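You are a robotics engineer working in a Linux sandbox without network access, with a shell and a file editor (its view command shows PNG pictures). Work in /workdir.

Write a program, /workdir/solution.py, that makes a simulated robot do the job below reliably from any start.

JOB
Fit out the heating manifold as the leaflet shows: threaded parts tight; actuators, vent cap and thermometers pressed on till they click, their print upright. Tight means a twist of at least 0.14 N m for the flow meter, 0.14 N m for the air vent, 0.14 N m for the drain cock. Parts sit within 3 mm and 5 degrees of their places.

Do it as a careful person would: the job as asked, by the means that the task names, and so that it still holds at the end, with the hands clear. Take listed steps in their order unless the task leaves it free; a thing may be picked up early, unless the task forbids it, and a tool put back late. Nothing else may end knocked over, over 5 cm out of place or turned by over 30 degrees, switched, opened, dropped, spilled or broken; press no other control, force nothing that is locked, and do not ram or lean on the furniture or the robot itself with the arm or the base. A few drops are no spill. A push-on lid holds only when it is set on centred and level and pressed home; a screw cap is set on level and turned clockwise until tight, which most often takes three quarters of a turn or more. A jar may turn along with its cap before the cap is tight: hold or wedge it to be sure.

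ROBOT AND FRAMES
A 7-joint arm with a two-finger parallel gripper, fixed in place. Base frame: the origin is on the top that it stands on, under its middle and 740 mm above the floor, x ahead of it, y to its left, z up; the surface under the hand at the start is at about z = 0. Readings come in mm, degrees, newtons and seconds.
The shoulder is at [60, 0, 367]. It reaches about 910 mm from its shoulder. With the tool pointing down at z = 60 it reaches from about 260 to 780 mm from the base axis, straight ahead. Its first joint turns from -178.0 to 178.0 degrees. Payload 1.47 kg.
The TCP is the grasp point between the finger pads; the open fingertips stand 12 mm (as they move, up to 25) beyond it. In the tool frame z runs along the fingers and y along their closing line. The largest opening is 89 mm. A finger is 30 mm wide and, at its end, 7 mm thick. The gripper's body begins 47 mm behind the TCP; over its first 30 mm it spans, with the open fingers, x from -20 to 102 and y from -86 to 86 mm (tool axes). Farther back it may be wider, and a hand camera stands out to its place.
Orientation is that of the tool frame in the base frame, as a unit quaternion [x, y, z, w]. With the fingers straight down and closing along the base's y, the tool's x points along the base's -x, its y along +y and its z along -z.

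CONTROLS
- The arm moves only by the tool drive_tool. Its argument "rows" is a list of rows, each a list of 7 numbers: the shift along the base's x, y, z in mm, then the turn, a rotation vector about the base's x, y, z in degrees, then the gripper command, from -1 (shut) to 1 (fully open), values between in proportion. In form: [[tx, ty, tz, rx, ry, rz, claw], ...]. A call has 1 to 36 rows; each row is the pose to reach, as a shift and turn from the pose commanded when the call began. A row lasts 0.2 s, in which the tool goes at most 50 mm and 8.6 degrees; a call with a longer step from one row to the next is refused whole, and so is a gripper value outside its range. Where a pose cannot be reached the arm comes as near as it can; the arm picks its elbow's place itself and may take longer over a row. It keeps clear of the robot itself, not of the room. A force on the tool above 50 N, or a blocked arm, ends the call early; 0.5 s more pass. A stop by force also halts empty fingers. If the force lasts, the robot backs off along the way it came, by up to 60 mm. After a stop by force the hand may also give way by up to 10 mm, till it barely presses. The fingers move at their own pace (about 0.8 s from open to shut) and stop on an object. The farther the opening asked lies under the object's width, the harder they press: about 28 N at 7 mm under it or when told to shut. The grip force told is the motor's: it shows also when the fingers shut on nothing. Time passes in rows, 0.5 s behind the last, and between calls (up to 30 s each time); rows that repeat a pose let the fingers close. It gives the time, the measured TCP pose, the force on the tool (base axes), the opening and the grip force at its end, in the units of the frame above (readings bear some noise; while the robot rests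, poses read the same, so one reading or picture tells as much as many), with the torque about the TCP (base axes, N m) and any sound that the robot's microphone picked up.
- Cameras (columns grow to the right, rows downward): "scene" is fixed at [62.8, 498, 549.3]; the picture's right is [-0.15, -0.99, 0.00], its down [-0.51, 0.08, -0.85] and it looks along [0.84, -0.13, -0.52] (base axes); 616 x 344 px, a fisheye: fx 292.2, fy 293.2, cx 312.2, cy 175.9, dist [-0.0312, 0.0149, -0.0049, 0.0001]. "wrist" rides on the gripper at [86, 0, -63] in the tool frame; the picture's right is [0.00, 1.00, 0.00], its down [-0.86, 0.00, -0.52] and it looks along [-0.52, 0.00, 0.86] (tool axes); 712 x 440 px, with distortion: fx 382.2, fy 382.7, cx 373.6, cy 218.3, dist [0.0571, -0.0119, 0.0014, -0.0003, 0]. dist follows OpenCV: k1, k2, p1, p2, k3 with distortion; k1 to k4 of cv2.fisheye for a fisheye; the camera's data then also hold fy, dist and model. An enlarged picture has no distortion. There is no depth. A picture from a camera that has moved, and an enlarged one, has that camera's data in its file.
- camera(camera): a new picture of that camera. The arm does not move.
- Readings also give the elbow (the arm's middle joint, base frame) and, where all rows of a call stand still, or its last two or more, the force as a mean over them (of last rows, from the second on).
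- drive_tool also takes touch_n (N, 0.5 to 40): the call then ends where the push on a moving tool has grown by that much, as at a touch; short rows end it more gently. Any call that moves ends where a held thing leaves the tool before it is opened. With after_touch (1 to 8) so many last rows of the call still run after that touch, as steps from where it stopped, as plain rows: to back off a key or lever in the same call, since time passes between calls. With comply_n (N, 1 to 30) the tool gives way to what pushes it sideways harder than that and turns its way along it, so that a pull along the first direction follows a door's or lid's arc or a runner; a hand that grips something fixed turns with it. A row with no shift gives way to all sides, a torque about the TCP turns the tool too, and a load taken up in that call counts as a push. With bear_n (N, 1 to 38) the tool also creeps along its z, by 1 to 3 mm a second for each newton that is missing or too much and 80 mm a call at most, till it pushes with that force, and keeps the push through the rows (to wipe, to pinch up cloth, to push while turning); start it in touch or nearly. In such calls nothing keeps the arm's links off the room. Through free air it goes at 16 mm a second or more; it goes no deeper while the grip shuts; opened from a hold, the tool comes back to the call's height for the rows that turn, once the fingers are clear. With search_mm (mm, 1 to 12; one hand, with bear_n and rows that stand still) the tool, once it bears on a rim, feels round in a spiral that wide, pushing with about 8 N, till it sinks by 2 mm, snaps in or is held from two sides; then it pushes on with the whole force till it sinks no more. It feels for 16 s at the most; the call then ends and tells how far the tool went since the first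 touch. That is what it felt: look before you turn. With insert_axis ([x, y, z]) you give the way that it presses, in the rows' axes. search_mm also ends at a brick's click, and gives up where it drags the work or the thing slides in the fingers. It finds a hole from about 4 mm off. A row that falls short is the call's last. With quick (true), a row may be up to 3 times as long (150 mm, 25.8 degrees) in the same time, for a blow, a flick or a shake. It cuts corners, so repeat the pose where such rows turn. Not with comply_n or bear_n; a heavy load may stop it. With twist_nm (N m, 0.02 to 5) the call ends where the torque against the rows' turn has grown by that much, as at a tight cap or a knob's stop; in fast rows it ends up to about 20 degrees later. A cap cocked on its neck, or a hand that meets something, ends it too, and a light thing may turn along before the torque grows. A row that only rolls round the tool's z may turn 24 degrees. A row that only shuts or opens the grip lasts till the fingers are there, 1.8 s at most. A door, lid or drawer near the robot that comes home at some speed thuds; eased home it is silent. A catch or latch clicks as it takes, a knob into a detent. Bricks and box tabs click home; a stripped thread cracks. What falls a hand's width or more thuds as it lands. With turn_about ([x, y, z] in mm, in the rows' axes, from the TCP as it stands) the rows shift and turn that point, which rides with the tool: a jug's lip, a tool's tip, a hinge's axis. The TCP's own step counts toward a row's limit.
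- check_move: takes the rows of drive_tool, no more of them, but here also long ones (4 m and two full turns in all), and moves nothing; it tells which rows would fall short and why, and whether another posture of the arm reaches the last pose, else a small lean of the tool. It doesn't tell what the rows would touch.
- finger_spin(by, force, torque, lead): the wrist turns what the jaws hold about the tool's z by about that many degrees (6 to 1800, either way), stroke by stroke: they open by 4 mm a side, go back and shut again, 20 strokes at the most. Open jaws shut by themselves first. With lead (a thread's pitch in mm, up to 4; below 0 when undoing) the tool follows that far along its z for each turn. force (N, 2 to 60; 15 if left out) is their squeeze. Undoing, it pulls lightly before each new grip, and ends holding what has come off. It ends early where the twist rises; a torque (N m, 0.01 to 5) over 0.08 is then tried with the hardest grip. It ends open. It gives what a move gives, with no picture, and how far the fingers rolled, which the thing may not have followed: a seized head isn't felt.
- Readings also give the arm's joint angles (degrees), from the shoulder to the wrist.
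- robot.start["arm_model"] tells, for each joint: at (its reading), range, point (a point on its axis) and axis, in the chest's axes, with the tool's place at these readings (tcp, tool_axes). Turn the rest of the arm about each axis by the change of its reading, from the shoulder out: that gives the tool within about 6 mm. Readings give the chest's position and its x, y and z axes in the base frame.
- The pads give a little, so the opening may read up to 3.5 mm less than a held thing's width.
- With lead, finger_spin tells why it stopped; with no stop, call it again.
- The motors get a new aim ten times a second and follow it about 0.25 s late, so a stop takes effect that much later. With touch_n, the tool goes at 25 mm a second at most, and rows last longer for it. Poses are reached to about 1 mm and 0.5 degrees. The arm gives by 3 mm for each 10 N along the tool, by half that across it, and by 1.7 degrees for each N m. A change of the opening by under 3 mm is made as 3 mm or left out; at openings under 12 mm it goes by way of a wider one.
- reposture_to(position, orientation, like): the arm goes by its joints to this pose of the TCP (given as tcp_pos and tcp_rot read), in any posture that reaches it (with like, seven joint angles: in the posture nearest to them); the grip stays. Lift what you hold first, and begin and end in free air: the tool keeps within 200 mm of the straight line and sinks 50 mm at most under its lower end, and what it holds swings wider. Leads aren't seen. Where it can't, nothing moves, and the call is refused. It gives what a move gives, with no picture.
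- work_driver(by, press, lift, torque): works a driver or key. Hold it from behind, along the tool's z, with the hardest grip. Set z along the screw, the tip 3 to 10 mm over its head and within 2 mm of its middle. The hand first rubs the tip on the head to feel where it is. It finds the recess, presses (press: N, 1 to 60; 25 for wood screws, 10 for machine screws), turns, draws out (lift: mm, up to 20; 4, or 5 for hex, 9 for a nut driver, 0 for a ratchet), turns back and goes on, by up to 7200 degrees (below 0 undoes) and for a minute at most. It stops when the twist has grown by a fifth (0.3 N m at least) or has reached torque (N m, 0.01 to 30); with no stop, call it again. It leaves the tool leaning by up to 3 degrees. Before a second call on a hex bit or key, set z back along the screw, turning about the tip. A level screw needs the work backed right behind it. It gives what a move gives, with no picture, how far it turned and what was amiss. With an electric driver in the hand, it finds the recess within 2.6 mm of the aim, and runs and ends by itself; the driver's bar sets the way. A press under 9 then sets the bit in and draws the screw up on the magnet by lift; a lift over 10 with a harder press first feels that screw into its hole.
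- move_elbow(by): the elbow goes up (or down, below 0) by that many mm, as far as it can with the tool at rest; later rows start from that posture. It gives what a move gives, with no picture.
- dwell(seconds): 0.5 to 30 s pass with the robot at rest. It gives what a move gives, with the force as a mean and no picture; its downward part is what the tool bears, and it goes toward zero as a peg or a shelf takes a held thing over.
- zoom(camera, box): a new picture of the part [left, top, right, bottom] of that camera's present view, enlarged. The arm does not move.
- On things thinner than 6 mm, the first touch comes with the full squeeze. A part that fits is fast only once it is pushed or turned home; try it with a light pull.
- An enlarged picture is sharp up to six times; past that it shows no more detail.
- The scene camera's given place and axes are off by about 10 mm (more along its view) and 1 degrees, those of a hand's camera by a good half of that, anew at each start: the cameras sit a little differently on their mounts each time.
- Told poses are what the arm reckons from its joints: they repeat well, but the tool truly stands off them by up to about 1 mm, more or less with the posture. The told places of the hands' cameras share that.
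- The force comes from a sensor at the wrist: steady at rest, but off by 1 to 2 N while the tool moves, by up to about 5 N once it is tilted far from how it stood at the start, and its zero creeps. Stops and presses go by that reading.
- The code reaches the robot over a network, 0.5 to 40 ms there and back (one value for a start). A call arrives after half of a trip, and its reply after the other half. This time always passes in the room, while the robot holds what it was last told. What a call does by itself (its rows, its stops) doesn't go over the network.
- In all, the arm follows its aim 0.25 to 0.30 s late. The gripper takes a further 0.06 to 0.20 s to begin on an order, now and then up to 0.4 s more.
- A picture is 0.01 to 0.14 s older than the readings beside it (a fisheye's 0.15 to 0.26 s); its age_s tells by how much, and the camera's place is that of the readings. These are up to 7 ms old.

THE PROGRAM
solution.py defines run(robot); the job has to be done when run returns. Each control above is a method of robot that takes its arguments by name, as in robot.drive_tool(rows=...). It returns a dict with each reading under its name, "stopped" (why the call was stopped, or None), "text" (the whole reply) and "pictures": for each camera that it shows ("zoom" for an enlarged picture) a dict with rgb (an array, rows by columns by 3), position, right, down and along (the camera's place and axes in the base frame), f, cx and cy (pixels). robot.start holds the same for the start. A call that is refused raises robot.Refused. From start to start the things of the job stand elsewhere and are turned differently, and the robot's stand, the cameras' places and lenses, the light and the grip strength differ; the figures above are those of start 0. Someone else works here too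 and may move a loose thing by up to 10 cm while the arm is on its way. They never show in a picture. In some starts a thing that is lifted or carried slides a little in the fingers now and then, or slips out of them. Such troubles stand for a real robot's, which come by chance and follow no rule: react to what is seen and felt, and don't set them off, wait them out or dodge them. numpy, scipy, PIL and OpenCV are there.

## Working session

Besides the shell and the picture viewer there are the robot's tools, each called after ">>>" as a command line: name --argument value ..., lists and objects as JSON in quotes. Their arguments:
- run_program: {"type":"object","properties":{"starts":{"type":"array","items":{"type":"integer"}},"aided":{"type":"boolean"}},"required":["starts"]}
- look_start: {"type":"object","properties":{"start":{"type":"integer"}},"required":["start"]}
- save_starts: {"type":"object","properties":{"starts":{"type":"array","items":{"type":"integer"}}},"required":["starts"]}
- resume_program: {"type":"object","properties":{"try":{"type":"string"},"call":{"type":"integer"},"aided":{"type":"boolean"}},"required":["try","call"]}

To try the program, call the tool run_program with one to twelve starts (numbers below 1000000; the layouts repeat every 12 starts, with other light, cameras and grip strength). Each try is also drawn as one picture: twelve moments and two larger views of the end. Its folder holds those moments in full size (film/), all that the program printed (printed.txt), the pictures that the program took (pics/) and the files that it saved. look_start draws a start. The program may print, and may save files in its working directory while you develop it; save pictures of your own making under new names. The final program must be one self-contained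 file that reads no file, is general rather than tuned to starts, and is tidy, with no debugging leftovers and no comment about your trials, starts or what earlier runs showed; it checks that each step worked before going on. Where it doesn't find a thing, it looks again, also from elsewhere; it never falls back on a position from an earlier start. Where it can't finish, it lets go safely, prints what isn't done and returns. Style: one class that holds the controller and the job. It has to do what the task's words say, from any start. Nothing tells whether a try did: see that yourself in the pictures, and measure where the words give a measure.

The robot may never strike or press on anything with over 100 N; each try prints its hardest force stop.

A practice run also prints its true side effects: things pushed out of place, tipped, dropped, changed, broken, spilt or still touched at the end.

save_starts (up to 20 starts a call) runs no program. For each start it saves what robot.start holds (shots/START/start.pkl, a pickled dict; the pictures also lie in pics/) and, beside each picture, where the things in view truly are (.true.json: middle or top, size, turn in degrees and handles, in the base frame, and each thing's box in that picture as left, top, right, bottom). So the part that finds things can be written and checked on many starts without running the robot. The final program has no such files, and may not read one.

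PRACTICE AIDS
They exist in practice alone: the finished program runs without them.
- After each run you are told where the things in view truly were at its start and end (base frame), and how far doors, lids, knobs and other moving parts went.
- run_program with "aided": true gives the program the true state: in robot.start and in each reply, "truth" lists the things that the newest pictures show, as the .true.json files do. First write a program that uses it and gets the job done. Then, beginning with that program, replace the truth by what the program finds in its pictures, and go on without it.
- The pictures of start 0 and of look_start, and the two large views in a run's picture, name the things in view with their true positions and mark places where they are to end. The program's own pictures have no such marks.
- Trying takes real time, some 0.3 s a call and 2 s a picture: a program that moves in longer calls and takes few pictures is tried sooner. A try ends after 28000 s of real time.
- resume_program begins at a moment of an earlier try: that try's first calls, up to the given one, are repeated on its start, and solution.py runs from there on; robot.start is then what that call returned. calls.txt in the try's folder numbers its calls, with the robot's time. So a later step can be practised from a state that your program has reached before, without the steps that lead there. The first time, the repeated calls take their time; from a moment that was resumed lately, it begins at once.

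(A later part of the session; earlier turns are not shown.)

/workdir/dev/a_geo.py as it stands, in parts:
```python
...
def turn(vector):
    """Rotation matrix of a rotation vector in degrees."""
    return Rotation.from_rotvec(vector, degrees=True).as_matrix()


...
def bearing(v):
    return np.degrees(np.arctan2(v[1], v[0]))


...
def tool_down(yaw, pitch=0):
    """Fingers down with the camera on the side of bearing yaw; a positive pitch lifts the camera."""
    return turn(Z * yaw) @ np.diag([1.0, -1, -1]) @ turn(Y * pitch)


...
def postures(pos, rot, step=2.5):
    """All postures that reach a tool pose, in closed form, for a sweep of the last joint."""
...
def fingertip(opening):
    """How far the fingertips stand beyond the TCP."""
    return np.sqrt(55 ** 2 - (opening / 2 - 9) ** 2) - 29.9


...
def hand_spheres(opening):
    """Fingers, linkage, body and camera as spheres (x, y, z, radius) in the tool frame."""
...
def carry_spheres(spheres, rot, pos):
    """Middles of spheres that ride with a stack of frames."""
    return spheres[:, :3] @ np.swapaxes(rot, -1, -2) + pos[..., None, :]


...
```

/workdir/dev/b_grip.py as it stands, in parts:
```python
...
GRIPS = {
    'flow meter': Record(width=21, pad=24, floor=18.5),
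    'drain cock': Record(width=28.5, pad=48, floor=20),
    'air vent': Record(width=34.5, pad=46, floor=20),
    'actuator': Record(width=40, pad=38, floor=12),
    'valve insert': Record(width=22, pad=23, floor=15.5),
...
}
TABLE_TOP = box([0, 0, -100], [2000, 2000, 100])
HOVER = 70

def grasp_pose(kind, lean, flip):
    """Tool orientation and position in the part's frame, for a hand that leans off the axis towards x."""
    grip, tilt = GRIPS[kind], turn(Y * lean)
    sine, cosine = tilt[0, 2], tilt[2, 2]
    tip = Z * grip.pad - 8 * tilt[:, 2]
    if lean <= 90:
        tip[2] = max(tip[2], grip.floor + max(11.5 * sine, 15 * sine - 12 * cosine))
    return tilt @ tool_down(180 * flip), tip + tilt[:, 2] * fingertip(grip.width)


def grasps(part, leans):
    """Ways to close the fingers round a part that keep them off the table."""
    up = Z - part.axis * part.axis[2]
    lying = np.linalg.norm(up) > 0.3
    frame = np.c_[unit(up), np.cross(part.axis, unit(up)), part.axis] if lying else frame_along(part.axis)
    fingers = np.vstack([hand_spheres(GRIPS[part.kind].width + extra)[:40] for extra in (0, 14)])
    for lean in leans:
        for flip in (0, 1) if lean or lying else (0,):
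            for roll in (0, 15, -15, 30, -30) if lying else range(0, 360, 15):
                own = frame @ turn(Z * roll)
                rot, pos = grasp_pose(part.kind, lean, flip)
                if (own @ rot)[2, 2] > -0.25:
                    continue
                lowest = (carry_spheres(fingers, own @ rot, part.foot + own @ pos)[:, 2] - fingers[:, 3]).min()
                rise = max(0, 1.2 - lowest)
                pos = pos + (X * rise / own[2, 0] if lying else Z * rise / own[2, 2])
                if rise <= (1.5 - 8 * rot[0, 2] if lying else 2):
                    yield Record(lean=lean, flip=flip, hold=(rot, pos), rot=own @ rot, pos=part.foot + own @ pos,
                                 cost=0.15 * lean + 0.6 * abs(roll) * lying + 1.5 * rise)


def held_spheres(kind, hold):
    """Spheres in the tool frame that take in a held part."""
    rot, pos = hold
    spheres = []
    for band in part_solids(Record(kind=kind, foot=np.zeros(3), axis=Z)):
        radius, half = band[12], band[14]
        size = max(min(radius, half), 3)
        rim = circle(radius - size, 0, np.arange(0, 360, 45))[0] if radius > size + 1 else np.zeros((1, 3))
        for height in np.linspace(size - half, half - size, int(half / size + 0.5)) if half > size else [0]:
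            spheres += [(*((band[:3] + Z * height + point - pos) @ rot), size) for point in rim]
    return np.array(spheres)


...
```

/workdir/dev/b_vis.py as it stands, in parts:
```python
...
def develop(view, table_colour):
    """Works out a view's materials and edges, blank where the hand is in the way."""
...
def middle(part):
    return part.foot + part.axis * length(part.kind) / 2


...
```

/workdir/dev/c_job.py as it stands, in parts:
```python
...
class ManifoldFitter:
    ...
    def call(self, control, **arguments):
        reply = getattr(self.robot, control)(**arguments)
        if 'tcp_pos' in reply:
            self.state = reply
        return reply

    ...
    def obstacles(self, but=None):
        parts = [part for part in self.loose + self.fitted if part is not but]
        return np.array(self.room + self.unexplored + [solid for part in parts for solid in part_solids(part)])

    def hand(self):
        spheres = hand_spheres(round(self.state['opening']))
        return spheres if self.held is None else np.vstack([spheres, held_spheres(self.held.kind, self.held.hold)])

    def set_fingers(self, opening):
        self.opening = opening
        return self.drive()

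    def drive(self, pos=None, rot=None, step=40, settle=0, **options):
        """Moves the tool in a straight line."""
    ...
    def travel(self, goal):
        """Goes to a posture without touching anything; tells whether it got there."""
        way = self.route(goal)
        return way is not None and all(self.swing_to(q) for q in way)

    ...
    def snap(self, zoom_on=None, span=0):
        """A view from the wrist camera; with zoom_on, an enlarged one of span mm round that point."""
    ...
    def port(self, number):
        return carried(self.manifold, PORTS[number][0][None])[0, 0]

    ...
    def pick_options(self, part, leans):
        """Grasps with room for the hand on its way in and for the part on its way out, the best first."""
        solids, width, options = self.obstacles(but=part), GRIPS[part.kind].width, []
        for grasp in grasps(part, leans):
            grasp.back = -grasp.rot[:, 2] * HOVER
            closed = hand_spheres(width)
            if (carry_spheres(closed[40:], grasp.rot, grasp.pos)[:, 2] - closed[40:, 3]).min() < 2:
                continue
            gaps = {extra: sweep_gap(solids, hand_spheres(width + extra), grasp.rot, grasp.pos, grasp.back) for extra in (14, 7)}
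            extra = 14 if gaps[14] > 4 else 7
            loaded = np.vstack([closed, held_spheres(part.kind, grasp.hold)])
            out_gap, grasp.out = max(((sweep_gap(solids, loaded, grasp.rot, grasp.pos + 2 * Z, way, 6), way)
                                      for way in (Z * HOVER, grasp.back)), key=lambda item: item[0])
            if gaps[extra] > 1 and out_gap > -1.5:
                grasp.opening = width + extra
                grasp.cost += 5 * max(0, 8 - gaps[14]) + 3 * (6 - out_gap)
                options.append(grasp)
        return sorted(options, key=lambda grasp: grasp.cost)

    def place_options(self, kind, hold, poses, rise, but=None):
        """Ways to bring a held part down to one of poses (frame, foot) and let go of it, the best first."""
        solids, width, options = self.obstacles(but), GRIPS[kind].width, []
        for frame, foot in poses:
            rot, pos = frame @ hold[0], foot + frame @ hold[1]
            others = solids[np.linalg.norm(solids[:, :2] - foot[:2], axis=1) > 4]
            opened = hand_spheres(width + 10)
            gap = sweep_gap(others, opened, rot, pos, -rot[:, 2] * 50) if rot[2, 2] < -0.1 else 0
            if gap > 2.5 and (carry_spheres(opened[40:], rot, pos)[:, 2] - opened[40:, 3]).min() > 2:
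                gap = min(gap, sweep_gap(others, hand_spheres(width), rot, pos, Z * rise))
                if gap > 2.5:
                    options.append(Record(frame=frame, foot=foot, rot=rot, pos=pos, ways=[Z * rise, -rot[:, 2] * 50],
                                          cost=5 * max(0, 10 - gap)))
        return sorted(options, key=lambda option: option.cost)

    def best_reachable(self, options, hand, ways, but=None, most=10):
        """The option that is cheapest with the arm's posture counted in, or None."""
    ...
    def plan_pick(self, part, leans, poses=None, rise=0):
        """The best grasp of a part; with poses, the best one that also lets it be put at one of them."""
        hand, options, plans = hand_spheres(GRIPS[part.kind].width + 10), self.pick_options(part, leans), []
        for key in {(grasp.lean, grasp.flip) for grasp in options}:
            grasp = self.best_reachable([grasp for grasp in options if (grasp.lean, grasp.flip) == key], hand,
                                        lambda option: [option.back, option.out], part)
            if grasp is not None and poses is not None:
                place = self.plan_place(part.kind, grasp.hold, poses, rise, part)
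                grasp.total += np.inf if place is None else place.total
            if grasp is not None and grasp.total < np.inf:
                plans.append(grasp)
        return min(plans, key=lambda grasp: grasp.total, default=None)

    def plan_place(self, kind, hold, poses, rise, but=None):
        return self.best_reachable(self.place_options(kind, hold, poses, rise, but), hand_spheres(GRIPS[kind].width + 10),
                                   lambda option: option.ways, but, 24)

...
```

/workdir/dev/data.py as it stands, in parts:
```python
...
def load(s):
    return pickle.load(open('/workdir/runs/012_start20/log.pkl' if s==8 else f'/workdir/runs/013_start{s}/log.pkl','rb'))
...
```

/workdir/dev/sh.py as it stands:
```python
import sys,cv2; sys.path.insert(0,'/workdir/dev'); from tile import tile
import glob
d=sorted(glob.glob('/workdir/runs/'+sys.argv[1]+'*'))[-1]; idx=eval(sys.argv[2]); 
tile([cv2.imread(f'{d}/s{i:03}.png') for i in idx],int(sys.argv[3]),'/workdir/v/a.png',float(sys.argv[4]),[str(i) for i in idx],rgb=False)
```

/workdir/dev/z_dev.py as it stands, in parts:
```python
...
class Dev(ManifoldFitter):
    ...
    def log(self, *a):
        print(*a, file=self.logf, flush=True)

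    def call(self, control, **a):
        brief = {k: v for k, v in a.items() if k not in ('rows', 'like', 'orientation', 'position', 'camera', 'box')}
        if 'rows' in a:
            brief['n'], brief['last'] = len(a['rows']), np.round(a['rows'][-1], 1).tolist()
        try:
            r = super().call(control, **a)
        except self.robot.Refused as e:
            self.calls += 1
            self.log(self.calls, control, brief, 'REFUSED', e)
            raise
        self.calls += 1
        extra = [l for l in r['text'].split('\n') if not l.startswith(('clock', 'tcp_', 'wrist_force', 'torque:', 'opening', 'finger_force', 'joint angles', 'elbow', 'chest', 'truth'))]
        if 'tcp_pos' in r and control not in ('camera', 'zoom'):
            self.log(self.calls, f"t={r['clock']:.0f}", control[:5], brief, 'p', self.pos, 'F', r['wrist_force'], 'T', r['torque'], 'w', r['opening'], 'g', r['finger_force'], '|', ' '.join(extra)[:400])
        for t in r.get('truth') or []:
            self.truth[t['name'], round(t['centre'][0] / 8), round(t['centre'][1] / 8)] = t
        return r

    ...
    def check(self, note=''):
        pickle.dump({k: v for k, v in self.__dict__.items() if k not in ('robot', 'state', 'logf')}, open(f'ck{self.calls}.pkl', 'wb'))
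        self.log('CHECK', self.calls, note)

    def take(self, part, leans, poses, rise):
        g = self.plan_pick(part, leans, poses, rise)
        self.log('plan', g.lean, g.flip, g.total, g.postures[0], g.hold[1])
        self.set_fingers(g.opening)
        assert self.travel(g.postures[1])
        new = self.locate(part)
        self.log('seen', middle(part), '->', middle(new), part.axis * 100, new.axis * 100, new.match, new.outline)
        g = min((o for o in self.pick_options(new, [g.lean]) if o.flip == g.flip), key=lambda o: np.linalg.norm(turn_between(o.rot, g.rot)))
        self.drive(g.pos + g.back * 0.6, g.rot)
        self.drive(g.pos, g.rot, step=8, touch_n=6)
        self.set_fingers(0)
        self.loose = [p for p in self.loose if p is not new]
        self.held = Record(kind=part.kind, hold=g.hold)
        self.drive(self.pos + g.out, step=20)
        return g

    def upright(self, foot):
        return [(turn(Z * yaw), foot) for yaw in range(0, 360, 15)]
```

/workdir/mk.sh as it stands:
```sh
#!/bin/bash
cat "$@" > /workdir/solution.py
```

```bash
cd /workdir && sed -i "s/if k not in ('robot', 'state', 'logf')}/if k not in ('robot', 'logf')}/" dev/z_dev.py && cat > dev/off.py <<'E'
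import sys,os; sys.path.insert(0,'/workdir/dev'); from tile import tile
for f in ('a_geo','b_vis','b_grip','c_job','z_dev'): exec(compile(open(f'/workdir/dev/{f}.py').read(),f,'exec'))
import glob
def rundir(p): return sorted(glob.glob('/workdir/runs/'+p+'*'))[-1]
def offline(run,call):
    j=Dev.__new__(Dev); j.state={'joint angles':[34.7,3.6,7.3,113,-.5,63.4,-137.8],'opening':88.9}
    j.__dict__.update(pickle.load(open(f'{rundir(run)}/ck{call}.pkl','rb'))); j.logf=sys.stdout
    return j
def shot(run,i):
    d=pickle.load(open(f'{rundir(run)}/s{i:03}.pkl','rb')); v=Record(**d); v.rgb=cv2.imread(f'{rundir(run)}/s{i:03}.png')[:,:,::-1].copy()
    v.valid=np.ones(v.rgb.shape[:2],bool); v.valid[[0,-1]]=v.valid[:,[0,-1]]=False
    return develop(v,d['T'])
E
cat > dev/t.py <<'E'
exec(open('/workdir/dev/off.py').read())
j=offline('015',29)
for part in j.loose:
  if part.kind=='flow meter':
    print(middle(part),part.axis*100)
    G=list(grasps(part,(35,45,55,65))); print([(g.lean,g.flip,round(g.cost)) for g in G])
    O=j.pick_options(part,(35,45,55,65)); print([(g.lean,g.flip,round(g.cost)) for g in O])
    for g in O:
        r=j.best_reachable([g],hand_spheres(31),lambda o:[o.back,o.out],part); P=j.place_options(part.kind,g.hold,j.upright(j.port(1)-9*Z),30)
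        p=j.plan_place(part.kind,g.hold,j.upright(j.port(1)-9*Z),30)
        print(g.lean,g.flip,r and round(r.total),len(P),p and round(p.total))
E
python3 dev/t.py
```

```text
[415.9 367.7  10.5] [ 99.2   6.4 -10.5]
[(35, 0, 11), (35, 1, 11), (45, 0, 12), (45, 1, 12), (55, 0, 13), (55, 0, 29), (55, 0, 29), (55, 1, 13), (55, 1, 29), (55, 1, 29), (65, 0, 14), (65, 0, 30), (65, 0, 30), (65, 1, 14), (65, 1, 30), (65, 1, 30)]
[]
[ 96.4 678.1  10.5] [ 73.8 -66.7 -10.5]
[(35, 0, 11), (35, 1, 11), (45, 0, 12), (45, 1, 12), (55, 0, 13), (55, 0, 29), (55, 0, 29), (55, 1, 13), (55, 1, 29), (55, 1, 29), (65, 0, 14), (65, 0, 30), (65, 0, 30), (65, 1, 14), (65, 1, 30), (65, 1, 30)]
[(35, 0, 11), (45, 0, 12), (55, 0, 13), (65, 0, 14), (65, 1, 14), (55, 0, 29), (55, 0, 29), (55, 1, 29), (65, 0, 30), (65, 0, 30), (65, 1, 30), (65, 1, 30), (55, 1, 58)]
35 0 132 24 33
45 0 124 13 40
55 0 117 7 52
65 0 112 4 88
65 1 132 15 89
55 0 148 8 53
55 0 137 8 53
55 1 151 21 76
65 0 148 4 80
65 0 135 4 80
65 1 163 14 89
65 1 157 14 89
55 1 186 21 76
[ 31.5 376.1  10.5] [ 98.7  12.4 -10.5]
[(35, 0, 11), (35, 1, 11), (45, 0, 12), (45, 1, 12), (55, 0, 13), (55, 0, 29), (55, 0, 29), (55, 1, 13), (55, 1, 29), (55, 1, 29), (65, 0, 14), (65, 0, 30), (65, 0, 30), (65, 1, 14), (65, 1, 30), (65, 1, 30)]
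[(55, 0, 13), (65, 0, 14), (55, 0, 29), (55, 0, 29), (65, 0, 30), (65, 0, 30), (65, 1, 30), (65, 1, 44), (45, 0, 45)]
55 0 88 7 52
65 0 83 4 88
55 0 128 8 53
55 0 94 8 53
65 0 138 4 80
65 0 90 4 80
65 1 103 14 89
65 1 117 15 89
45 0 130 13 40
```

```bash
cd /workdir && cat > dev/e2.py <<'E'
def run(robot):
    j=Dev(robot,('015_start11',29)); t0=time.process_time()
    part=min((p for p in j.loose if p.kind=='flow meter'),key=lambda p:np.linalg.norm(p.foot-[96,678,0]))
    poses=j.upright(j.port(1)-9*Z)
    g=j.take(part,(35,45,55,65),poses,30); j.snap(j.pos,90); j.check('held')
    o=j.plan_place(part.kind,g.hold,poses,30)
    assert j.travel(o.postures[1]); j.drive(o.pos+Z*14,o.rot); j.snap(o.foot+Z*20,90); j.check('above')
    j.log('final',o.pos)
    j.drive(o.pos,o.rot,step=3,touch_n=3); j.call('dwell',seconds=.5); j.snap(o.foot+Z*20,90); j.check('down')
    j.set_fingers(31); j.held=None; j.drive(j.pos+o.ways[1],step=15); j.snap(o.foot+Z*20,90); j.check('released')
    print(time.process_time()-t0)
E
cat > m <<'E'
#!/bin/bash
cd /workdir; ./mk.sh dev/a_geo.py dev/b_vis.py dev/b_grip.py dev/c_job.py dev/z_dev.py dev/$1.py; python3 -c "import solution"
E
chmod +x m; ./m e2; tail -2 runs/015_start11/calls.txt
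```

```text
28 54.5 s reposture_to
29 54.5 s camera
```

>>> resume_program --try "015_start11" --call 29 --aided true

```text
start 11: the program ran to its end; ended at 85 s after 23 calls; force stops 0; side effects: none; picture: runs/016_start11/film.png
truly, at the start (base frame, mm): lock ring middle [177.0, 496.0, 7.0], turned 39.0 degrees; valve insert middle [349.0, 241.0, 15.0], turned 70.0 degrees; lock ring middle [231.0, 699.0, 7.0], turned -74.0 degrees; valve insert middle [280.0, 31.0, 15.0], turned 87.0 degrees; lock ring middle [132.0, 430.0, 7.0], turned 149.0 degrees; valve insert middle [178.0, -273.0, 15.0], turned -117.0 degrees; flow meter middle [31.0, 377.0, 11.0], turned 8.0 degrees; valve actuator middle [499.0, -115.0, 20.0], turned 79.0 degrees; flow meter middle [416.0, 366.0, 11.0], turned 3.0 degrees; valve actuator middle [278.0, -263.0, 20.0], turned 116.0 degrees; flow meter middle [96.0, 678.0, 11.0], turned -42.0 degrees; valve actuator middle [348.0, -137.0, 20.0], turned -63.0 degrees; red thermometer middle [109.0, -228.0, 15.0], turned -154.0 degrees; blue thermometer middle [357.0, 20.0, 15.0], turned -147.0 degrees; air vent middle [420.0, 473.0, 17.0], turned 1.0 degrees; vent cap middle [59.0, 514.0, 7.0], turned -28.0 degrees
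truly, at the end (base frame, mm): lock ring middle [177.0, 496.0, 7.0], turned 39.0 degrees; valve insert middle [349.0, 241.0, 15.0], turned 70.0 degrees; lock ring middle [231.0, 699.0, 7.0], turned -74.0 degrees; valve insert middle [280.0, 31.0, 15.0], turned 87.0 degrees; lock ring middle [132.0, 430.0, 7.0], turned 149.0 degrees; valve insert middle [178.0, -273.0, 15.0], turned -117.0 degrees; flow meter middle [31.0, 377.0, 11.0], turned 8.0 degrees; valve actuator middle [499.0, -115.0, 20.0], turned 79.0 degrees; flow meter middle [416.0, 366.0, 11.0], turned 3.0 degrees; valve actuator middle [278.0, -263.0, 20.0], turned 116.0 degrees; flow meter middle [314.0, 140.0, 95.0], turned 57.0 degrees; valve actuator middle [348.0, -137.0, 20.0], turned -63.0 degrees; red thermometer middle [109.0, -228.0, 15.0], turned -154.0 degrees; blue thermometer middle [357.0, 20.0, 15.0], turned -147.0 degrees; air vent middle [420.0, 473.0, 17.0], turned 1.0 degrees; vent cap middle [59.0, 514.0, 7.0], turned -28.0 degrees
1.844379659
```

```bash
cd /workdir && cut -c1-330 runs/016_start11/log.txt | sed 's/joints allow.*//' | grep -v repos; python3 dev/sh.py 016 "range(14,19)" 3 .7
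```

```text
plan 55 0 236.31574061627245 [  66.    60.8   18.    86.7   55.9   25.7 -115. ] [17.4  0.  42.3]
30 t=56 drive {'n': 1, 'last': [0.0, 0.0, 0.0, 0.0, 0.0, 0.0, -0.2]} p [ 159.  -234.4  359. ] F [-0.8, 0.0, 0.3] T [-0.02, -0.12, -0.03] w 35.6 g 0.0 | mean force: [-0.7, 0.2, 0.39] 
37 shot 14
seen [ 96.4 678.1  10.5] -> [ 96.7 677.5  10.5] [ 73.8 -66.7 -10.5] [ 74.9 -65.5 -10.5] 0.7429612285483982 0.6286628319548729
38 t=70 drive {'n': 1, 'last': [-12.8, 12.7, -21.9, -0.1, -0.1, 0.9, -0.2]} p [127.8 650.2  57.9] F [-0.8, 0.1, 0.8] T [-0.07, -0.16, -0.06] w 35.6 g 0.0 | 
39 t=72 drive {'touch_n': 6, 'n': 6, 'last': [-20.9, 18.4, -31.3, -0.0, 0.1, 0.2, -0.2]} p [108.  668.2  28.3] F [-0.9, 0.4, 1.2] T [-0.1, -0.12, -0.03] w 35.6 g 0.2 | 
40 t=73 drive {'n': 1, 'last': [0.0, 0.0, 0.0, 0.0, 0.0, 0.0, -1.0]} p [108.2 668.2  28.8] F [-0.7, 0.0, 2.1] T [-0.06, -0.08, -0.01] w 19.6 g 28.1 | mean force: [-0.8, 0.06, 1.95] 
41 t=74 drive {'n': 4, 'last': [0.0, 0.0, 70.0, 0.0, 0.0, 0.0, -1.0]} p [108.  667.6  98.3] F [-1.2, 0.5, 0.3] T [-0.12, -0.19, -0.05] w 19.6 g 27.9 | 
42 shot 15
CHECK 42 held
45 t=80 drive {'n': 1, 'last': [0.2, -0.1, -16.2, 0.0, -0.1, -0.0, -1.0]} p [322.7 155.5 116.1] F [-2.2, -0.5, 1.0] T [0.19, -0.31, 0.24] w 19.6 g 27.8 | 
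46 shot 16
CHECK 46 above
final [322.6 155.1 102.3]
47 t=81 drive {'touch_n': 3, 'n': 5, 'last': [-0.1, -0.4, -13.8, -0.0, -0.0, -0.1, -1.0]} p [324.5 156.9 111.5] F [-0.6, 1.4, 1.4] T [0.18, -0.35, 0.26] w 17.6 g 26.3 | 
48 t=82 dwell {'seconds': 0.5} p [324.5 158.2 112.7] F [-0.5, 5.1, 2.8] T [0.27, -0.3, 0.18] w 15.2 g 27.9 | mean force: [-0.72, 4.72, 2.88]
49 shot 17
CHECK 49 down
50 t=84 drive {'n': 1, 'last': [0.0, 0.0, 0.0, 0.0, 0.0, 0.0, -0.3]} p [324.5 158.3 112.7] F [-2.1, -0.5, 1.3] T [0.16, -0.3, 0.22] w 30.8 g 0.1 | mean force: [-1.97, -0.41, 1.21] 
51 t=85 drive {'n': 4, 'last': [20.5, 35.5, 28.7, 0.0, 0.0, 0.0, -0.3]} p [343.5 190.4 140.2] F [-2.0, -0.4, 1.1] T [0.13, -0.26, 0.21] w 30.8 g 0.0 | 
52 shot 18
CHECK 52 released
```

View /workdir/v/a.png

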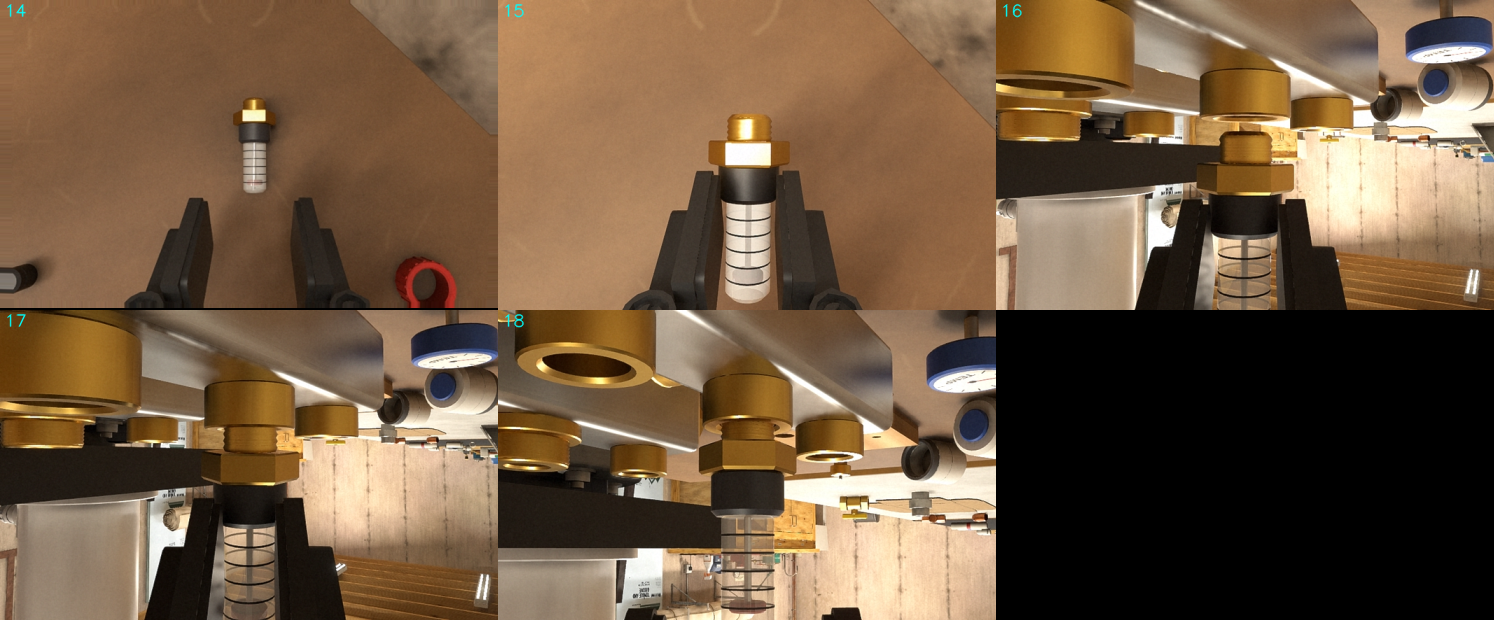

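```bash
cd /workdir && grep '^47 ' runs/016_start11/log.txt; python3 - <<'E'
import re
s=open('dev/z_dev.py').read()
s=s.replace("'elbow', 'chest', 'truth'))]","'elbow', 'chest', 'truth', 'joints allow'))]").replace("'|', ' '.join","'|', r['stopped'] or '', ' '.join")
open('dev/z_dev.py','w').write(s)
E
tail -8 runs/016_start11/calls.txt; ls runs/016_start11 runs/016_start11/film | head -40
```

```text
47 t=81 drive {'touch_n': 3, 'n': 5, 'last': [-0.1, -0.4, -13.8, -0.0, -0.0, -0.1, -1.0]} p [324.5 156.9 111.5] F [-0.6, 1.4, 1.4] T [0.18, -0.35, 0.26] w 17.6 g 26.3 | joints allow a turn about the tool's z of: [250.0, -210.0] stopped in row 4: the force on the tool changed by as much as was asked; the commanded pose now lies on the row's line, as far along as the tool got
45 79.9 s drive_tool
46 79.9 s zoom
47 81.3 s drive_tool
48 82.3 s dwell
49 82.4 s zoom
50 84.0 s drive_tool
51 85.4 s drive_tool
52 85.4 s zoom
runs/016_start11:
calls.txt
ck42.pkl
ck46.pkl
ck49.pkl
ck52.pkl
film
film.png
log.txt
pics
printed.txt
s014.pkl
s014.png
s015.pkl
s015.png
s016.pkl
s016.png
s017.pkl
s017.png
s018.pkl
s018.png
solution.py

runs/016_start11/film:
00_0s.png
01_7s.png
02_13s.png
03_24s.png
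04_34s.png
05_48s.png
06_54s.png
07_62s.png
08_69s.png
09_80s.png
10_85s.png
11_85s.png
```

```bash
cd /workdir && cat > dev/e2.py <<'E'
def run(robot):
    j=Dev(robot,('016_start11',52)); t0=time.process_time()
    part=Record(kind='flow meter',foot=j.port(1)-4.5*Z,axis=Z); j.loose.append(part)
    g=j.plan_pick(part,(0,))
    j.set_fingers(g.opening); assert j.travel(g.postures[1]); j.snap(middle(part),90)
    j.drive(g.pos,g.rot,step=8,touch_n=5); j.check('round')
    j.set_fingers(0)
    for k in range(4):
        r=j.call('finger_spin',by=360,lead=1.5,torque=0.2,force=15); j.snap(middle(part),70); j.check()
        print(r['text'].split('truth')[0][-500:])
E
./m e2
```

```text
(no output)
```

>>> resume_program --try "016_start11" --call 52 --aided true

```text
start 11: the program crashed; ended at 85 s after 0 calls; force stops 0; side effects: none; picture: runs/017_start11/film.png
truly, at the start (base frame, mm): lock ring middle [177.0, 496.0, 7.0], turned 39.0 degrees; valve insert middle [349.0, 241.0, 15.0], turned 70.0 degrees; lock ring middle [231.0, 699.0, 7.0], turned -74.0 degrees; valve insert middle [280.0, 31.0, 15.0], turned 87.0 degrees; lock ring middle [132.0, 430.0, 7.0], turned 149.0 degrees; valve insert middle [178.0, -273.0, 15.0], turned -117.0 degrees; flow meter middle [31.0, 377.0, 11.0], turned 8.0 degrees; valve actuator middle [499.0, -115.0, 20.0], turned 79.0 degrees; flow meter middle [416.0, 366.0, 11.0], turned 3.0 degrees; valve actuator middle [278.0, -263.0, 20.0], turned 116.0 degrees; flow meter middle [96.0, 678.0, 11.0], turned -42.0 degrees; valve actuator middle [348.0, -137.0, 20.0], turned -63.0 degrees; red thermometer middle [109.0, -228.0, 15.0], turned -154.0 degrees; blue thermometer middle [357.0,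 20.0, 15.0], turned -147.0 degrees; air vent middle [420.0, 473.0, 17.0], turned 1.0 degrees; vent cap middle [59.0, 514.0, 7.0], turned -28.0 degrees
truly, at the end (base frame, mm): lock ring middle [177.0, 496.0, 7.0], turned 39.0 degrees; valve insert middle [349.0, 241.0, 15.0], turned 70.0 degrees; lock ring middle [231.0, 699.0, 7.0], turned -74.0 degrees; valve insert middle [280.0, 31.0, 15.0], turned 87.0 degrees; lock ring middle [132.0, 430.0, 7.0], turned 149.0 degrees; valve insert middle [178.0, -273.0, 15.0], turned -117.0 degrees; flow meter middle [31.0, 377.0, 11.0], turned 8.0 degrees; valve actuator middle [499.0, -115.0, 20.0], turned 79.0 degrees; flow meter middle [416.0, 366.0, 11.0], turned 3.0 degrees; valve actuator middle [278.0, -263.0, 20.0], turned 116.0 degrees; flow meter middle [314.0, 140.0, 95.0], turned 57.0 degrees; valve actuator middle [348.0, -137.0, 20.0], turned -63.0 degrees; red thermometer middle [109.0, -228.0, 15.0], turned -154.0 degrees; blue thermometer middle [357.0, 20.0, 15.0], turned -147.0 degrees; air vent middle [420.0, 473.0, 17.0], turned 1.0 degrees; vent cap middle [59.0, 514.0, 7.0], turned -28.0 degrees
Traceback (most recent call last):
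  File "solution.py", line 1246, in run
    j.set_fingers(g.opening); assert j.travel(g.postures[1]); j.snap(middle(part),90)
                  ^^^^^^^^^
AttributeError: 'NoneType' object has no attribute 'opening'
```

```bash
cd /workdir && python3 - <<'E'
s=open('dev/c_job.py').read()
s=s.replace("""        solids, width, options = self.obstacles(but=part), GRIPS[part.kind].width, []
""","""        solids, options = beside(self.obstacles(but=part), part.foot), []
""")
s=s.replace("""            grasp.back = -grasp.rot[:, 2] * HOVER
            closed""","""            grasp.back, width = -grasp.rot[:, 2] * HOVER, grasp.hold.width
            closed""")
s=s.replace("others = solids[np.linalg.norm(solids[:, :2] - foot[:2], axis=1) > 4]","others = beside(solids, foot)")
s=s.replace("self.obstacles(but), GRIPS[kind].width, []","self.obstacles(but), hold.width, []")
s=s.replace("frame @ hold[0], foot + frame @ hold[1]","frame @ hold.rot, foot + frame @ hold.pos")
s=s.replace("held_spheres(part.kind, grasp.hold)","held_spheres(grasp.hold)").replace("held_spheres(self.held.kind, self.held.hold)","held_spheres(self.held)")
s=s.replace("def place_options(self, kind, hold,","def place_options(self, hold,").replace("def plan_place(self, kind, hold,","def plan_place(self, hold,")
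s=s.replace("self.place_options(kind, hold, poses, rise, but), hand_spheres(GRIPS[kind].width + 10)","self.place_options(hold, poses, rise, but), hand_spheres(hold.width + 10)")
s=s.replace("self.plan_place(part.kind, grasp.hold","self.plan_place(grasp.hold")
s=s.replace("hand_spheres(GRIPS[part.kind].width + 10), self.pick_options","hand_spheres(50), self.pick_options")
open('dev/c_job.py','w').write(s)
s=open('dev/b_grip.py').read()
s=s.replace("""TABLE_TOP =""","""SIDE_GRIPS = {'flow meter': Record(width=15, pad=41, floor=31)}
TABLE_TOP =""")
s=s.replace("""    grip, tilt = GRIPS[kind], turn(Y * lean)""","""    grip, tilt = SIDE_GRIPS.get(kind, GRIPS[kind]) if lean else GRIPS[kind], turn(Y * lean)""")
s=s.replace("    return tilt @ tool_down(180 * flip), tip + tilt[:, 2] * fingertip(grip.width)","    return Record(kind=kind, width=grip.width, rot=tilt @ tool_down(180 * flip), pos=tip + tilt[:, 2] * fingertip(grip.width))")
s=s.replace("def grasp_pose(","def hold_of(")
a=s.index("    fingers = np.vstack"); b=s.index("def held_spheres")
s=s[:a]+'''    for lean in leans:
        for flip in (0, 1) if lean or lying else (0,):
            for roll in (0, 15, -15, 30, -30) if lying else range(0, 360, 15):
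                own, hold = frame @ turn(Z * roll), hold_of(part.kind, lean, flip)
                rot = own @ hold.rot
                if rot[2, 2] > -0.25:
                    continue
                fingers = np.vstack([hand_spheres(hold.width + extra)[:40] for extra in (0, 14)])
                rise = max(0, 1.2 - (carry_spheres(fingers, rot, part.foot + own @ hold.pos)[:, 2] - fingers[:, 3]).min())
                hold.pos += X * rise / own[2, 0] if lying else Z * rise / own[2, 2]
                if rise <= (2.5 - 8 * hold.rot[0, 2] if lying else 2):
                    yield Record(lean=lean, flip=flip, hold=hold, rot=rot, pos=part.foot + own @ hold.pos,
                                 cost=0.15 * lean + 0.6 * abs(roll) * lying + 1.5 * rise)


'''+s[b:]
s=s.replace("def held_spheres(kind, hold):","def held_spheres(hold):").replace("    rot, pos = hold\n","").replace("Record(kind=kind, foot=np.zeros(3), axis=Z)","Record(kind=hold.kind, foot=np.zeros(3), axis=Z)").replace("point - pos) @ rot)","point - hold.pos) @ hold.rot)")
s+='''

def beside(solids, foot):
    """The solids without those that a part with its foot there stands on or in."""
    return solids[np.linalg.norm(solids[:, :2] - foot[:2], axis=1) > 4]
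'''
open('dev/b_grip.py','w').write(s)
s=open('dev/z_dev.py').read()
s=s.replace("g.hold[1])","g.hold.pos)").replace("self.held = Record(kind=part.kind, hold=g.hold)","self.held = g.hold")
open('dev/z_dev.py','w').write(s)
E
cat > dev/t.py <<'E'
exec(open('/workdir/dev/off.py').read())
j=offline('016',52)
part=Record(kind='flow meter',foot=j.port(1)-4.5*Z,axis=Z); j.loose.append(part)
g=j.plan_pick(part,(0,)); print(g.total,g.postures,g.pos)
for p in j.loose[:-1]:
    print(p.kind,p.tilt,[(g.lean,g.flip) for g in j.pick_options(p,(0,) if p.tilt==0 else (35,45,55,65,80,90))][:8])
E
python3 dev/t.py; ./m e2
```

```text
52.44450873225743 [array([ 42.3,  -1.9, -13.8, 165.5,  -1.6,  16.4,   0. ]), array([ 40.8, -19.4, -13.4, 164. ,  -7.7,  35.2,   4.4]), array([ 40.8, -19.4, -13.4, 164. ,  -7.7,  35.2,   4.4])] [313.9 140.  108.1]
drain cock 87 [(35, 0), (45, 0), (55, 0), (55, 1), (65, 0), (65, 1), (80, 0), (80, 1)]
actuator 90 [(35, 0), (45, 0), (55, 0), (55, 1), (65, 0), (65, 1), (80, 0), (80, 1)]
actuator 90 [(35, 0), (45, 0), (55, 0), (65, 0), (65, 1), (80, 0), (80, 1), (90, 0)]
valve insert 0 [(0, 0), (0, 0), (0, 0), (0, 0), (0, 0), (0, 0), (0, 0), (0, 0)]
flow meter 96 []
valve insert 0 [(0, 0), (0, 0)]
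air vent 88 [(35, 0), (45, 0), (55, 0), (55, 1), (65, 0), (65, 1), (80, 0), (80, 1)]
flow meter 96 [(55, 0), (65, 0), (90, 0), (90, 1), (80, 0), (80, 1), (55, 0), (55, 0)]
lock ring 0 [(0, 0), (0, 0), (0, 0), (0, 0), (0, 0), (0, 0), (0, 0), (0, 0)]
lock ring 0 [(0, 0), (0, 0), (0, 0), (0, 0), (0, 0), (0, 0), (0, 0), (0, 0)]
lock ring 0 [(0, 0), (0, 0), (0, 0), (0, 0), (0, 0), (0, 0), (0, 0), (0, 0)]
vent cap 0 [(0, 0), (0, 0), (0, 0), (0, 0), (0, 0), (0, 0), (0, 0), (0, 0)]
actuator 90 [(65, 0), (80, 0), (90, 0), (90, 1), (80, 1), (65, 0), (80, 0), (80, 0)]
blue thermometer 0 [(0, 0), (0, 0), (0, 0), (0, 0), (0, 0), (0, 0), (0, 0), (0, 0)]
red thermometer 0 [(0, 0), (0, 0), (0, 0), (0, 0), (0, 0), (0, 0), (0, 0), (0, 0)]
valve insert 0 [(0, 0), (0, 0), (0, 0), (0, 0), (0, 0), (0, 0), (0, 0), (0, 0)]
```

>>> resume_program --try "016_start11" --call 52 --aided true

```text
start 11: the program ran to its end; ended at 189 s after 14 calls; force stops 0; side effects: none; picture: runs/018_start11/film.png
truly, at the start (base frame, mm): lock ring middle [177.0, 496.0, 7.0], turned 39.0 degrees; valve insert middle [349.0, 241.0, 15.0], turned 70.0 degrees; lock ring middle [231.0, 699.0, 7.0], turned -74.0 degrees; valve insert middle [280.0, 31.0, 15.0], turned 87.0 degrees; lock ring middle [132.0, 430.0, 7.0], turned 149.0 degrees; valve insert middle [178.0, -273.0, 15.0], turned -117.0 degrees; flow meter middle [31.0, 377.0, 11.0], turned 8.0 degrees; valve actuator middle [499.0, -115.0, 20.0], turned 79.0 degrees; flow meter middle [416.0, 366.0, 11.0], turned 3.0 degrees; valve actuator middle [278.0, -263.0, 20.0], turned 116.0 degrees; flow meter middle [96.0, 678.0, 11.0], turned -42.0 degrees; valve actuator middle [348.0, -137.0, 20.0], turned -63.0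 degrees; red thermometer middle [109.0, -228.0, 15.0], turned -154.0 degrees; blue thermometer middle [357.0, 20.0, 15.0], turned -147.0 degrees; air vent middle [420.0, 473.0, 17.0], turned 1.0 degrees; vent cap middle [59.0, 514.0, 7.0], turned -28.0 degrees
truly, at the end (base frame, mm): lock ring middle [177.0, 496.0, 7.0], turned 39.0 degrees; valve insert middle [349.0, 241.0, 15.0], turned 70.0 degrees; lock ring middle [231.0, 699.0, 7.0], turned -74.0 degrees; valve insert middle [280.0, 31.0, 15.0], turned 87.0 degrees; lock ring middle [132.0, 430.0, 7.0], turned 149.0 degrees; valve insert middle [178.0, -273.0, 15.0], turned -117.0 degrees; flow meter middle [31.0, 377.0, 11.0], turned 8.0 degrees; valve actuator middle [499.0, -115.0, 20.0], turned 79.0 degrees; flow meter middle [416.0, 366.0, 11.0], turned 3.0 degrees; flow meter middle [314.0, 140.0, 90.0], turned 37.0 degrees; red thermometer middle [109.0, -228.0, 15.0], turned -154.0 degrees; blue thermometer middle [357.0, 20.0, 15.0], turned -147.0 degrees; air vent middle [420.0, 473.0, 17.0], turned 1.0 degrees; vent cap middle [59.0, 514.0, 7.0], turned -28.0 degrees; drain cock middle [496.0, 549.0, 14.0], turned -80.0 degrees; leaflet middle [555.0, 200.0, 133.0], turned -90.0 degrees
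clock: 121.5
tcp_pos: [313.9, 139.6, 106.6]
tcp_rot: [0.967, 0.255, -0.002, -0.005]
wrist_force: [0.2, 0.0, 0.5]
mean force: [0.12, -0.08, 0.18]
torque: [0.0, 0.01, -0.01]
opening: 31.7
finger_force: 0.1
joint angles: [29.2, -1.4, -0.4, 165.4, 2.3, 16.1, -2.9]
elbow: [100.0, 22.0, 660.9]
chest position: [-0.0, -0.1, 367.0]
chest axes: [[1.0, 0.0, 0.0], [0.0, 1.0, 0.0], [0.0, 0.0, 1.0]]
fingers rolled: 360.0
strokes: 4
clock: 149.1
tcp_pos: [314.2, 139.6, 104.5]
tcp_rot: [0.967, 0.254, -0.006, -0.01]
wrist_force: [0.2, 0.0, 0.2]
mean force: [0.01, -0.02, 0.13]
torque: [-0.01, 0.02, 0.0]
opening: 31.7
finger_force: 0.1
joint angles: [22.6, -0.7, 6.3, 165.0, 5.1, 16.2, -5.5]
elbow: [101.9, 23.8, 661.1]
chest position: [-0.0, -0.1, 367.0]
chest axes: [[1.0, 0.0, 0.0], [0.0, 1.0, 0.0], [0.0, 0.0, 1.0]]
fingers rolled: 360.0
strokes: 4
clock: 177.1
tcp_pos: [314.0, 139.2, 102.6]
tcp_rot: [0.967, 0.255, -0.007, -0.014]
wrist_force: [0.0, -0.1, 0.4]
mean force: [-0.07, -0.05, 0.22]
torque: [0.0, -0.03, 0.0]
opening: 31.7
finger_force: 0.1
joint angles: [18.7, -0.3, 10.2, 165.0, 6.8, 15.7, -7.2]
elbow: [105.0, 24.9, 659.9]
chest position: [-0.0, -0.1, 367.0]
chest axes: [[1.0, 0.0, 0.0], [0.0, 1.0, 0.0], [0.0, 0.0, 1.0]]
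fingers rolled: 360.0
strokes: 4
clock: 189.2
tcp_pos: [313.7, 139.3, 102.4]
tcp_rot: [0.999, 0.043, -0.012, -0.011]
wrist_force: [0.3, -0.1, 0.7]
mean force: [-0.03, 0.11, 0.41]
torque: [0.02, 0.04, 0.0]
opening: 31.7
finger_force: 0.2
joint angles: [18.4, -0.2, 10.5, 164.9, 6.2, 16.0, 18.1]
elbow: [105.0, 24.9, 659.9]
chest position: [-0.0, -0.1, 367.0]
chest axes: [[1.0, 0.0, 0.0], [0.0, 1.0, 0.0], [0.0, 0.0, 1.0]]
fingers rolled: 20.0
strokes: 2
stopped: the twist at the wrist rose to the torque asked for
```

```bash
cd /workdir
cat >> dev/z_dev.py <<'E'

    def pushfit(self, kind, port, dz, leans=(0,), rise=25, near=None, forces=(8, 16, 24, 32)):
        part = min((p for p in self.loose if p.kind == kind), key=lambda p: np.linalg.norm(p.foot - (self.port(port) if near is None else near)))
        foot = self.port(port) + dz * Z
        poses = self.upright(foot)
        self.log('=====', kind)
        g = self.take(part, leans, poses, rise)
        o = self.plan_place(g.hold, poses, rise)
        assert self.travel(o.postures[1])
        self.drive(o.pos + Z * rise, o.rot); self.snap(foot + Z * 30, 90)
        self.log('final', o.pos)
        self.drive(o.pos - 3 * Z, o.rot, step=3, touch_n=3); self.check('touch')
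        for f in forces:
            self.drive(settle=8, bear_n=f, insert_axis=[0, 0, -1])
        self.snap(foot + Z * 20, 90)
        self.set_fingers(g.hold.width + 10); self.held = None
        self.drive(self.pos + o.ways[1], step=15); self.snap(foot + Z * 20, 90)
        self.fitted.append(Record(kind=kind, foot=foot, axis=Z)); self.check('done')
E
cat > dev/e2.py <<'E'
def run(robot):
    j=Dev(robot,('018_start11',66))
    j.loose.pop(); j.fitted.append(Record(kind='flow meter',foot=j.port(1)-9*Z,axis=Z))
    j.set_fingers(0)
    for k in range(12):
        r=j.call('drive_tool',rows=[[0,0,0,0,0,-2,-1]]*3)
        j.log('   yaw',bearing(j.rot[:,0]))
        if abs(r['torque'][2])>.33: break
    j.set_fingers(32); j.drive(j.pos+Z*70)
    j.pushfit('lock ring',1,8,rise=52)
    j.pushfit('valve insert',7,-14,near=np.array([178,-273,0]))
    j.pushfit('actuator',7,0,(35,45,55,65),rise=25,near=np.array([278,-263,0]))
    j.pushfit('red thermometer',4,-15)
E
./m e2; ls runs/018_start11/ck*
```

```text
runs/018_start11/ck57.pkl
runs/018_start11/ck60.pkl
runs/018_start11/ck62.pkl
runs/018_start11/ck64.pkl
runs/018_start11/ck66.pkl
```

>>> resume_program --try "018_start11" --call 66 --aided true

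```text
start 11: the program crashed; ended at 249 s after 45 calls; force stops 0; side effects: mf insert2 is still touched; picture: runs/019_start11/film.png
truly, at the start (base frame, mm): lock ring middle [177.0, 496.0, 7.0], turned 39.0 degrees; valve insert middle [349.0, 241.0, 15.0], turned 70.0 degrees; lock ring middle [231.0, 699.0, 7.0], turned -74.0 degrees; valve insert middle [280.0, 31.0, 15.0], turned 87.0 degrees; lock ring middle [132.0, 430.0, 7.0], turned 149.0 degrees; valve insert middle [178.0, -273.0, 15.0], turned -117.0 degrees; flow meter middle [31.0, 377.0, 11.0], turned 8.0 degrees; valve actuator middle [499.0, -115.0, 20.0], turned 79.0 degrees; flow meter middle [416.0, 366.0, 11.0], turned 3.0 degrees; valve actuator middle [278.0, -263.0, 20.0], turned 116.0 degrees; flow meter middle [96.0, 678.0, 11.0], turned -42.0 degrees; valve actuator middle [348.0, -137.0, 20.0], turned -63.0 degrees; red thermometer middle [109.0, -228.0, 15.0], turned -154.0 degrees; blue thermometer middle [357.0, 20.0, 15.0], turned -147.0 degrees; air vent middle [420.0, 473.0, 17.0], turned 1.0 degrees; vent cap middle [59.0, 514.0, 7.0], turned -28.0 degrees
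truly, at the end (base frame, mm): lock ring middle [177.0, 496.0, 7.0], turned 39.0 degrees; valve insert middle [349.0, 241.0, 15.0], turned 70.0 degrees; lock ring middle [231.0, 699.0, 7.0], turned -74.0 degrees; valve insert middle [280.0, 31.0, 15.0], turned 87.0 degrees; lock ring middle [314.0, 141.0, 83.0], turned 103.0 degrees; valve insert middle [178.0, -273.0, 85.0], turned -117.0 degrees; flow meter middle [31.0, 377.0, 11.0], turned 8.0 degrees; valve actuator middle [499.0, -115.0, 20.0], turned 79.0 degrees; flow meter middle [416.0, 366.0, 11.0], turned 3.0 degrees; valve actuator middle [278.0, -263.0, 20.0], turned 116.0 degrees; flow meter middle [314.0, 140.0, 90.0], turned 30.0 degrees; valve actuator middle [348.0, -137.0, 20.0], turned -63.0 degrees; red thermometer middle [109.0, -228.0, 15.0], turned -154.0 degrees; blue thermometer middle [357.0, 20.0, 15.0], turned -147.0 degrees; air vent middle [420.0, 473.0, 17.0], turned 1.0 degrees; vent cap middle [59.0, 514.0, 7.0], turned -28.0 degrees
Traceback (most recent call last):
  File "solution.py", line 1274, in run
    j.pushfit('valve insert',7,-14,near=np.array([178,-273,0]))
    ~~~~~~~~~^^^^^^^^^^^^^^^^^^^^^^^^^^^^^^^^^^^^^^^^^^^^^^^^^^
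  File "solution.py", line 1254, in pushfit
    assert self.travel(o.postures[1])
           ~~~~~~~~~~~^^^^^^^^^^^^^^^
AssertionError
```

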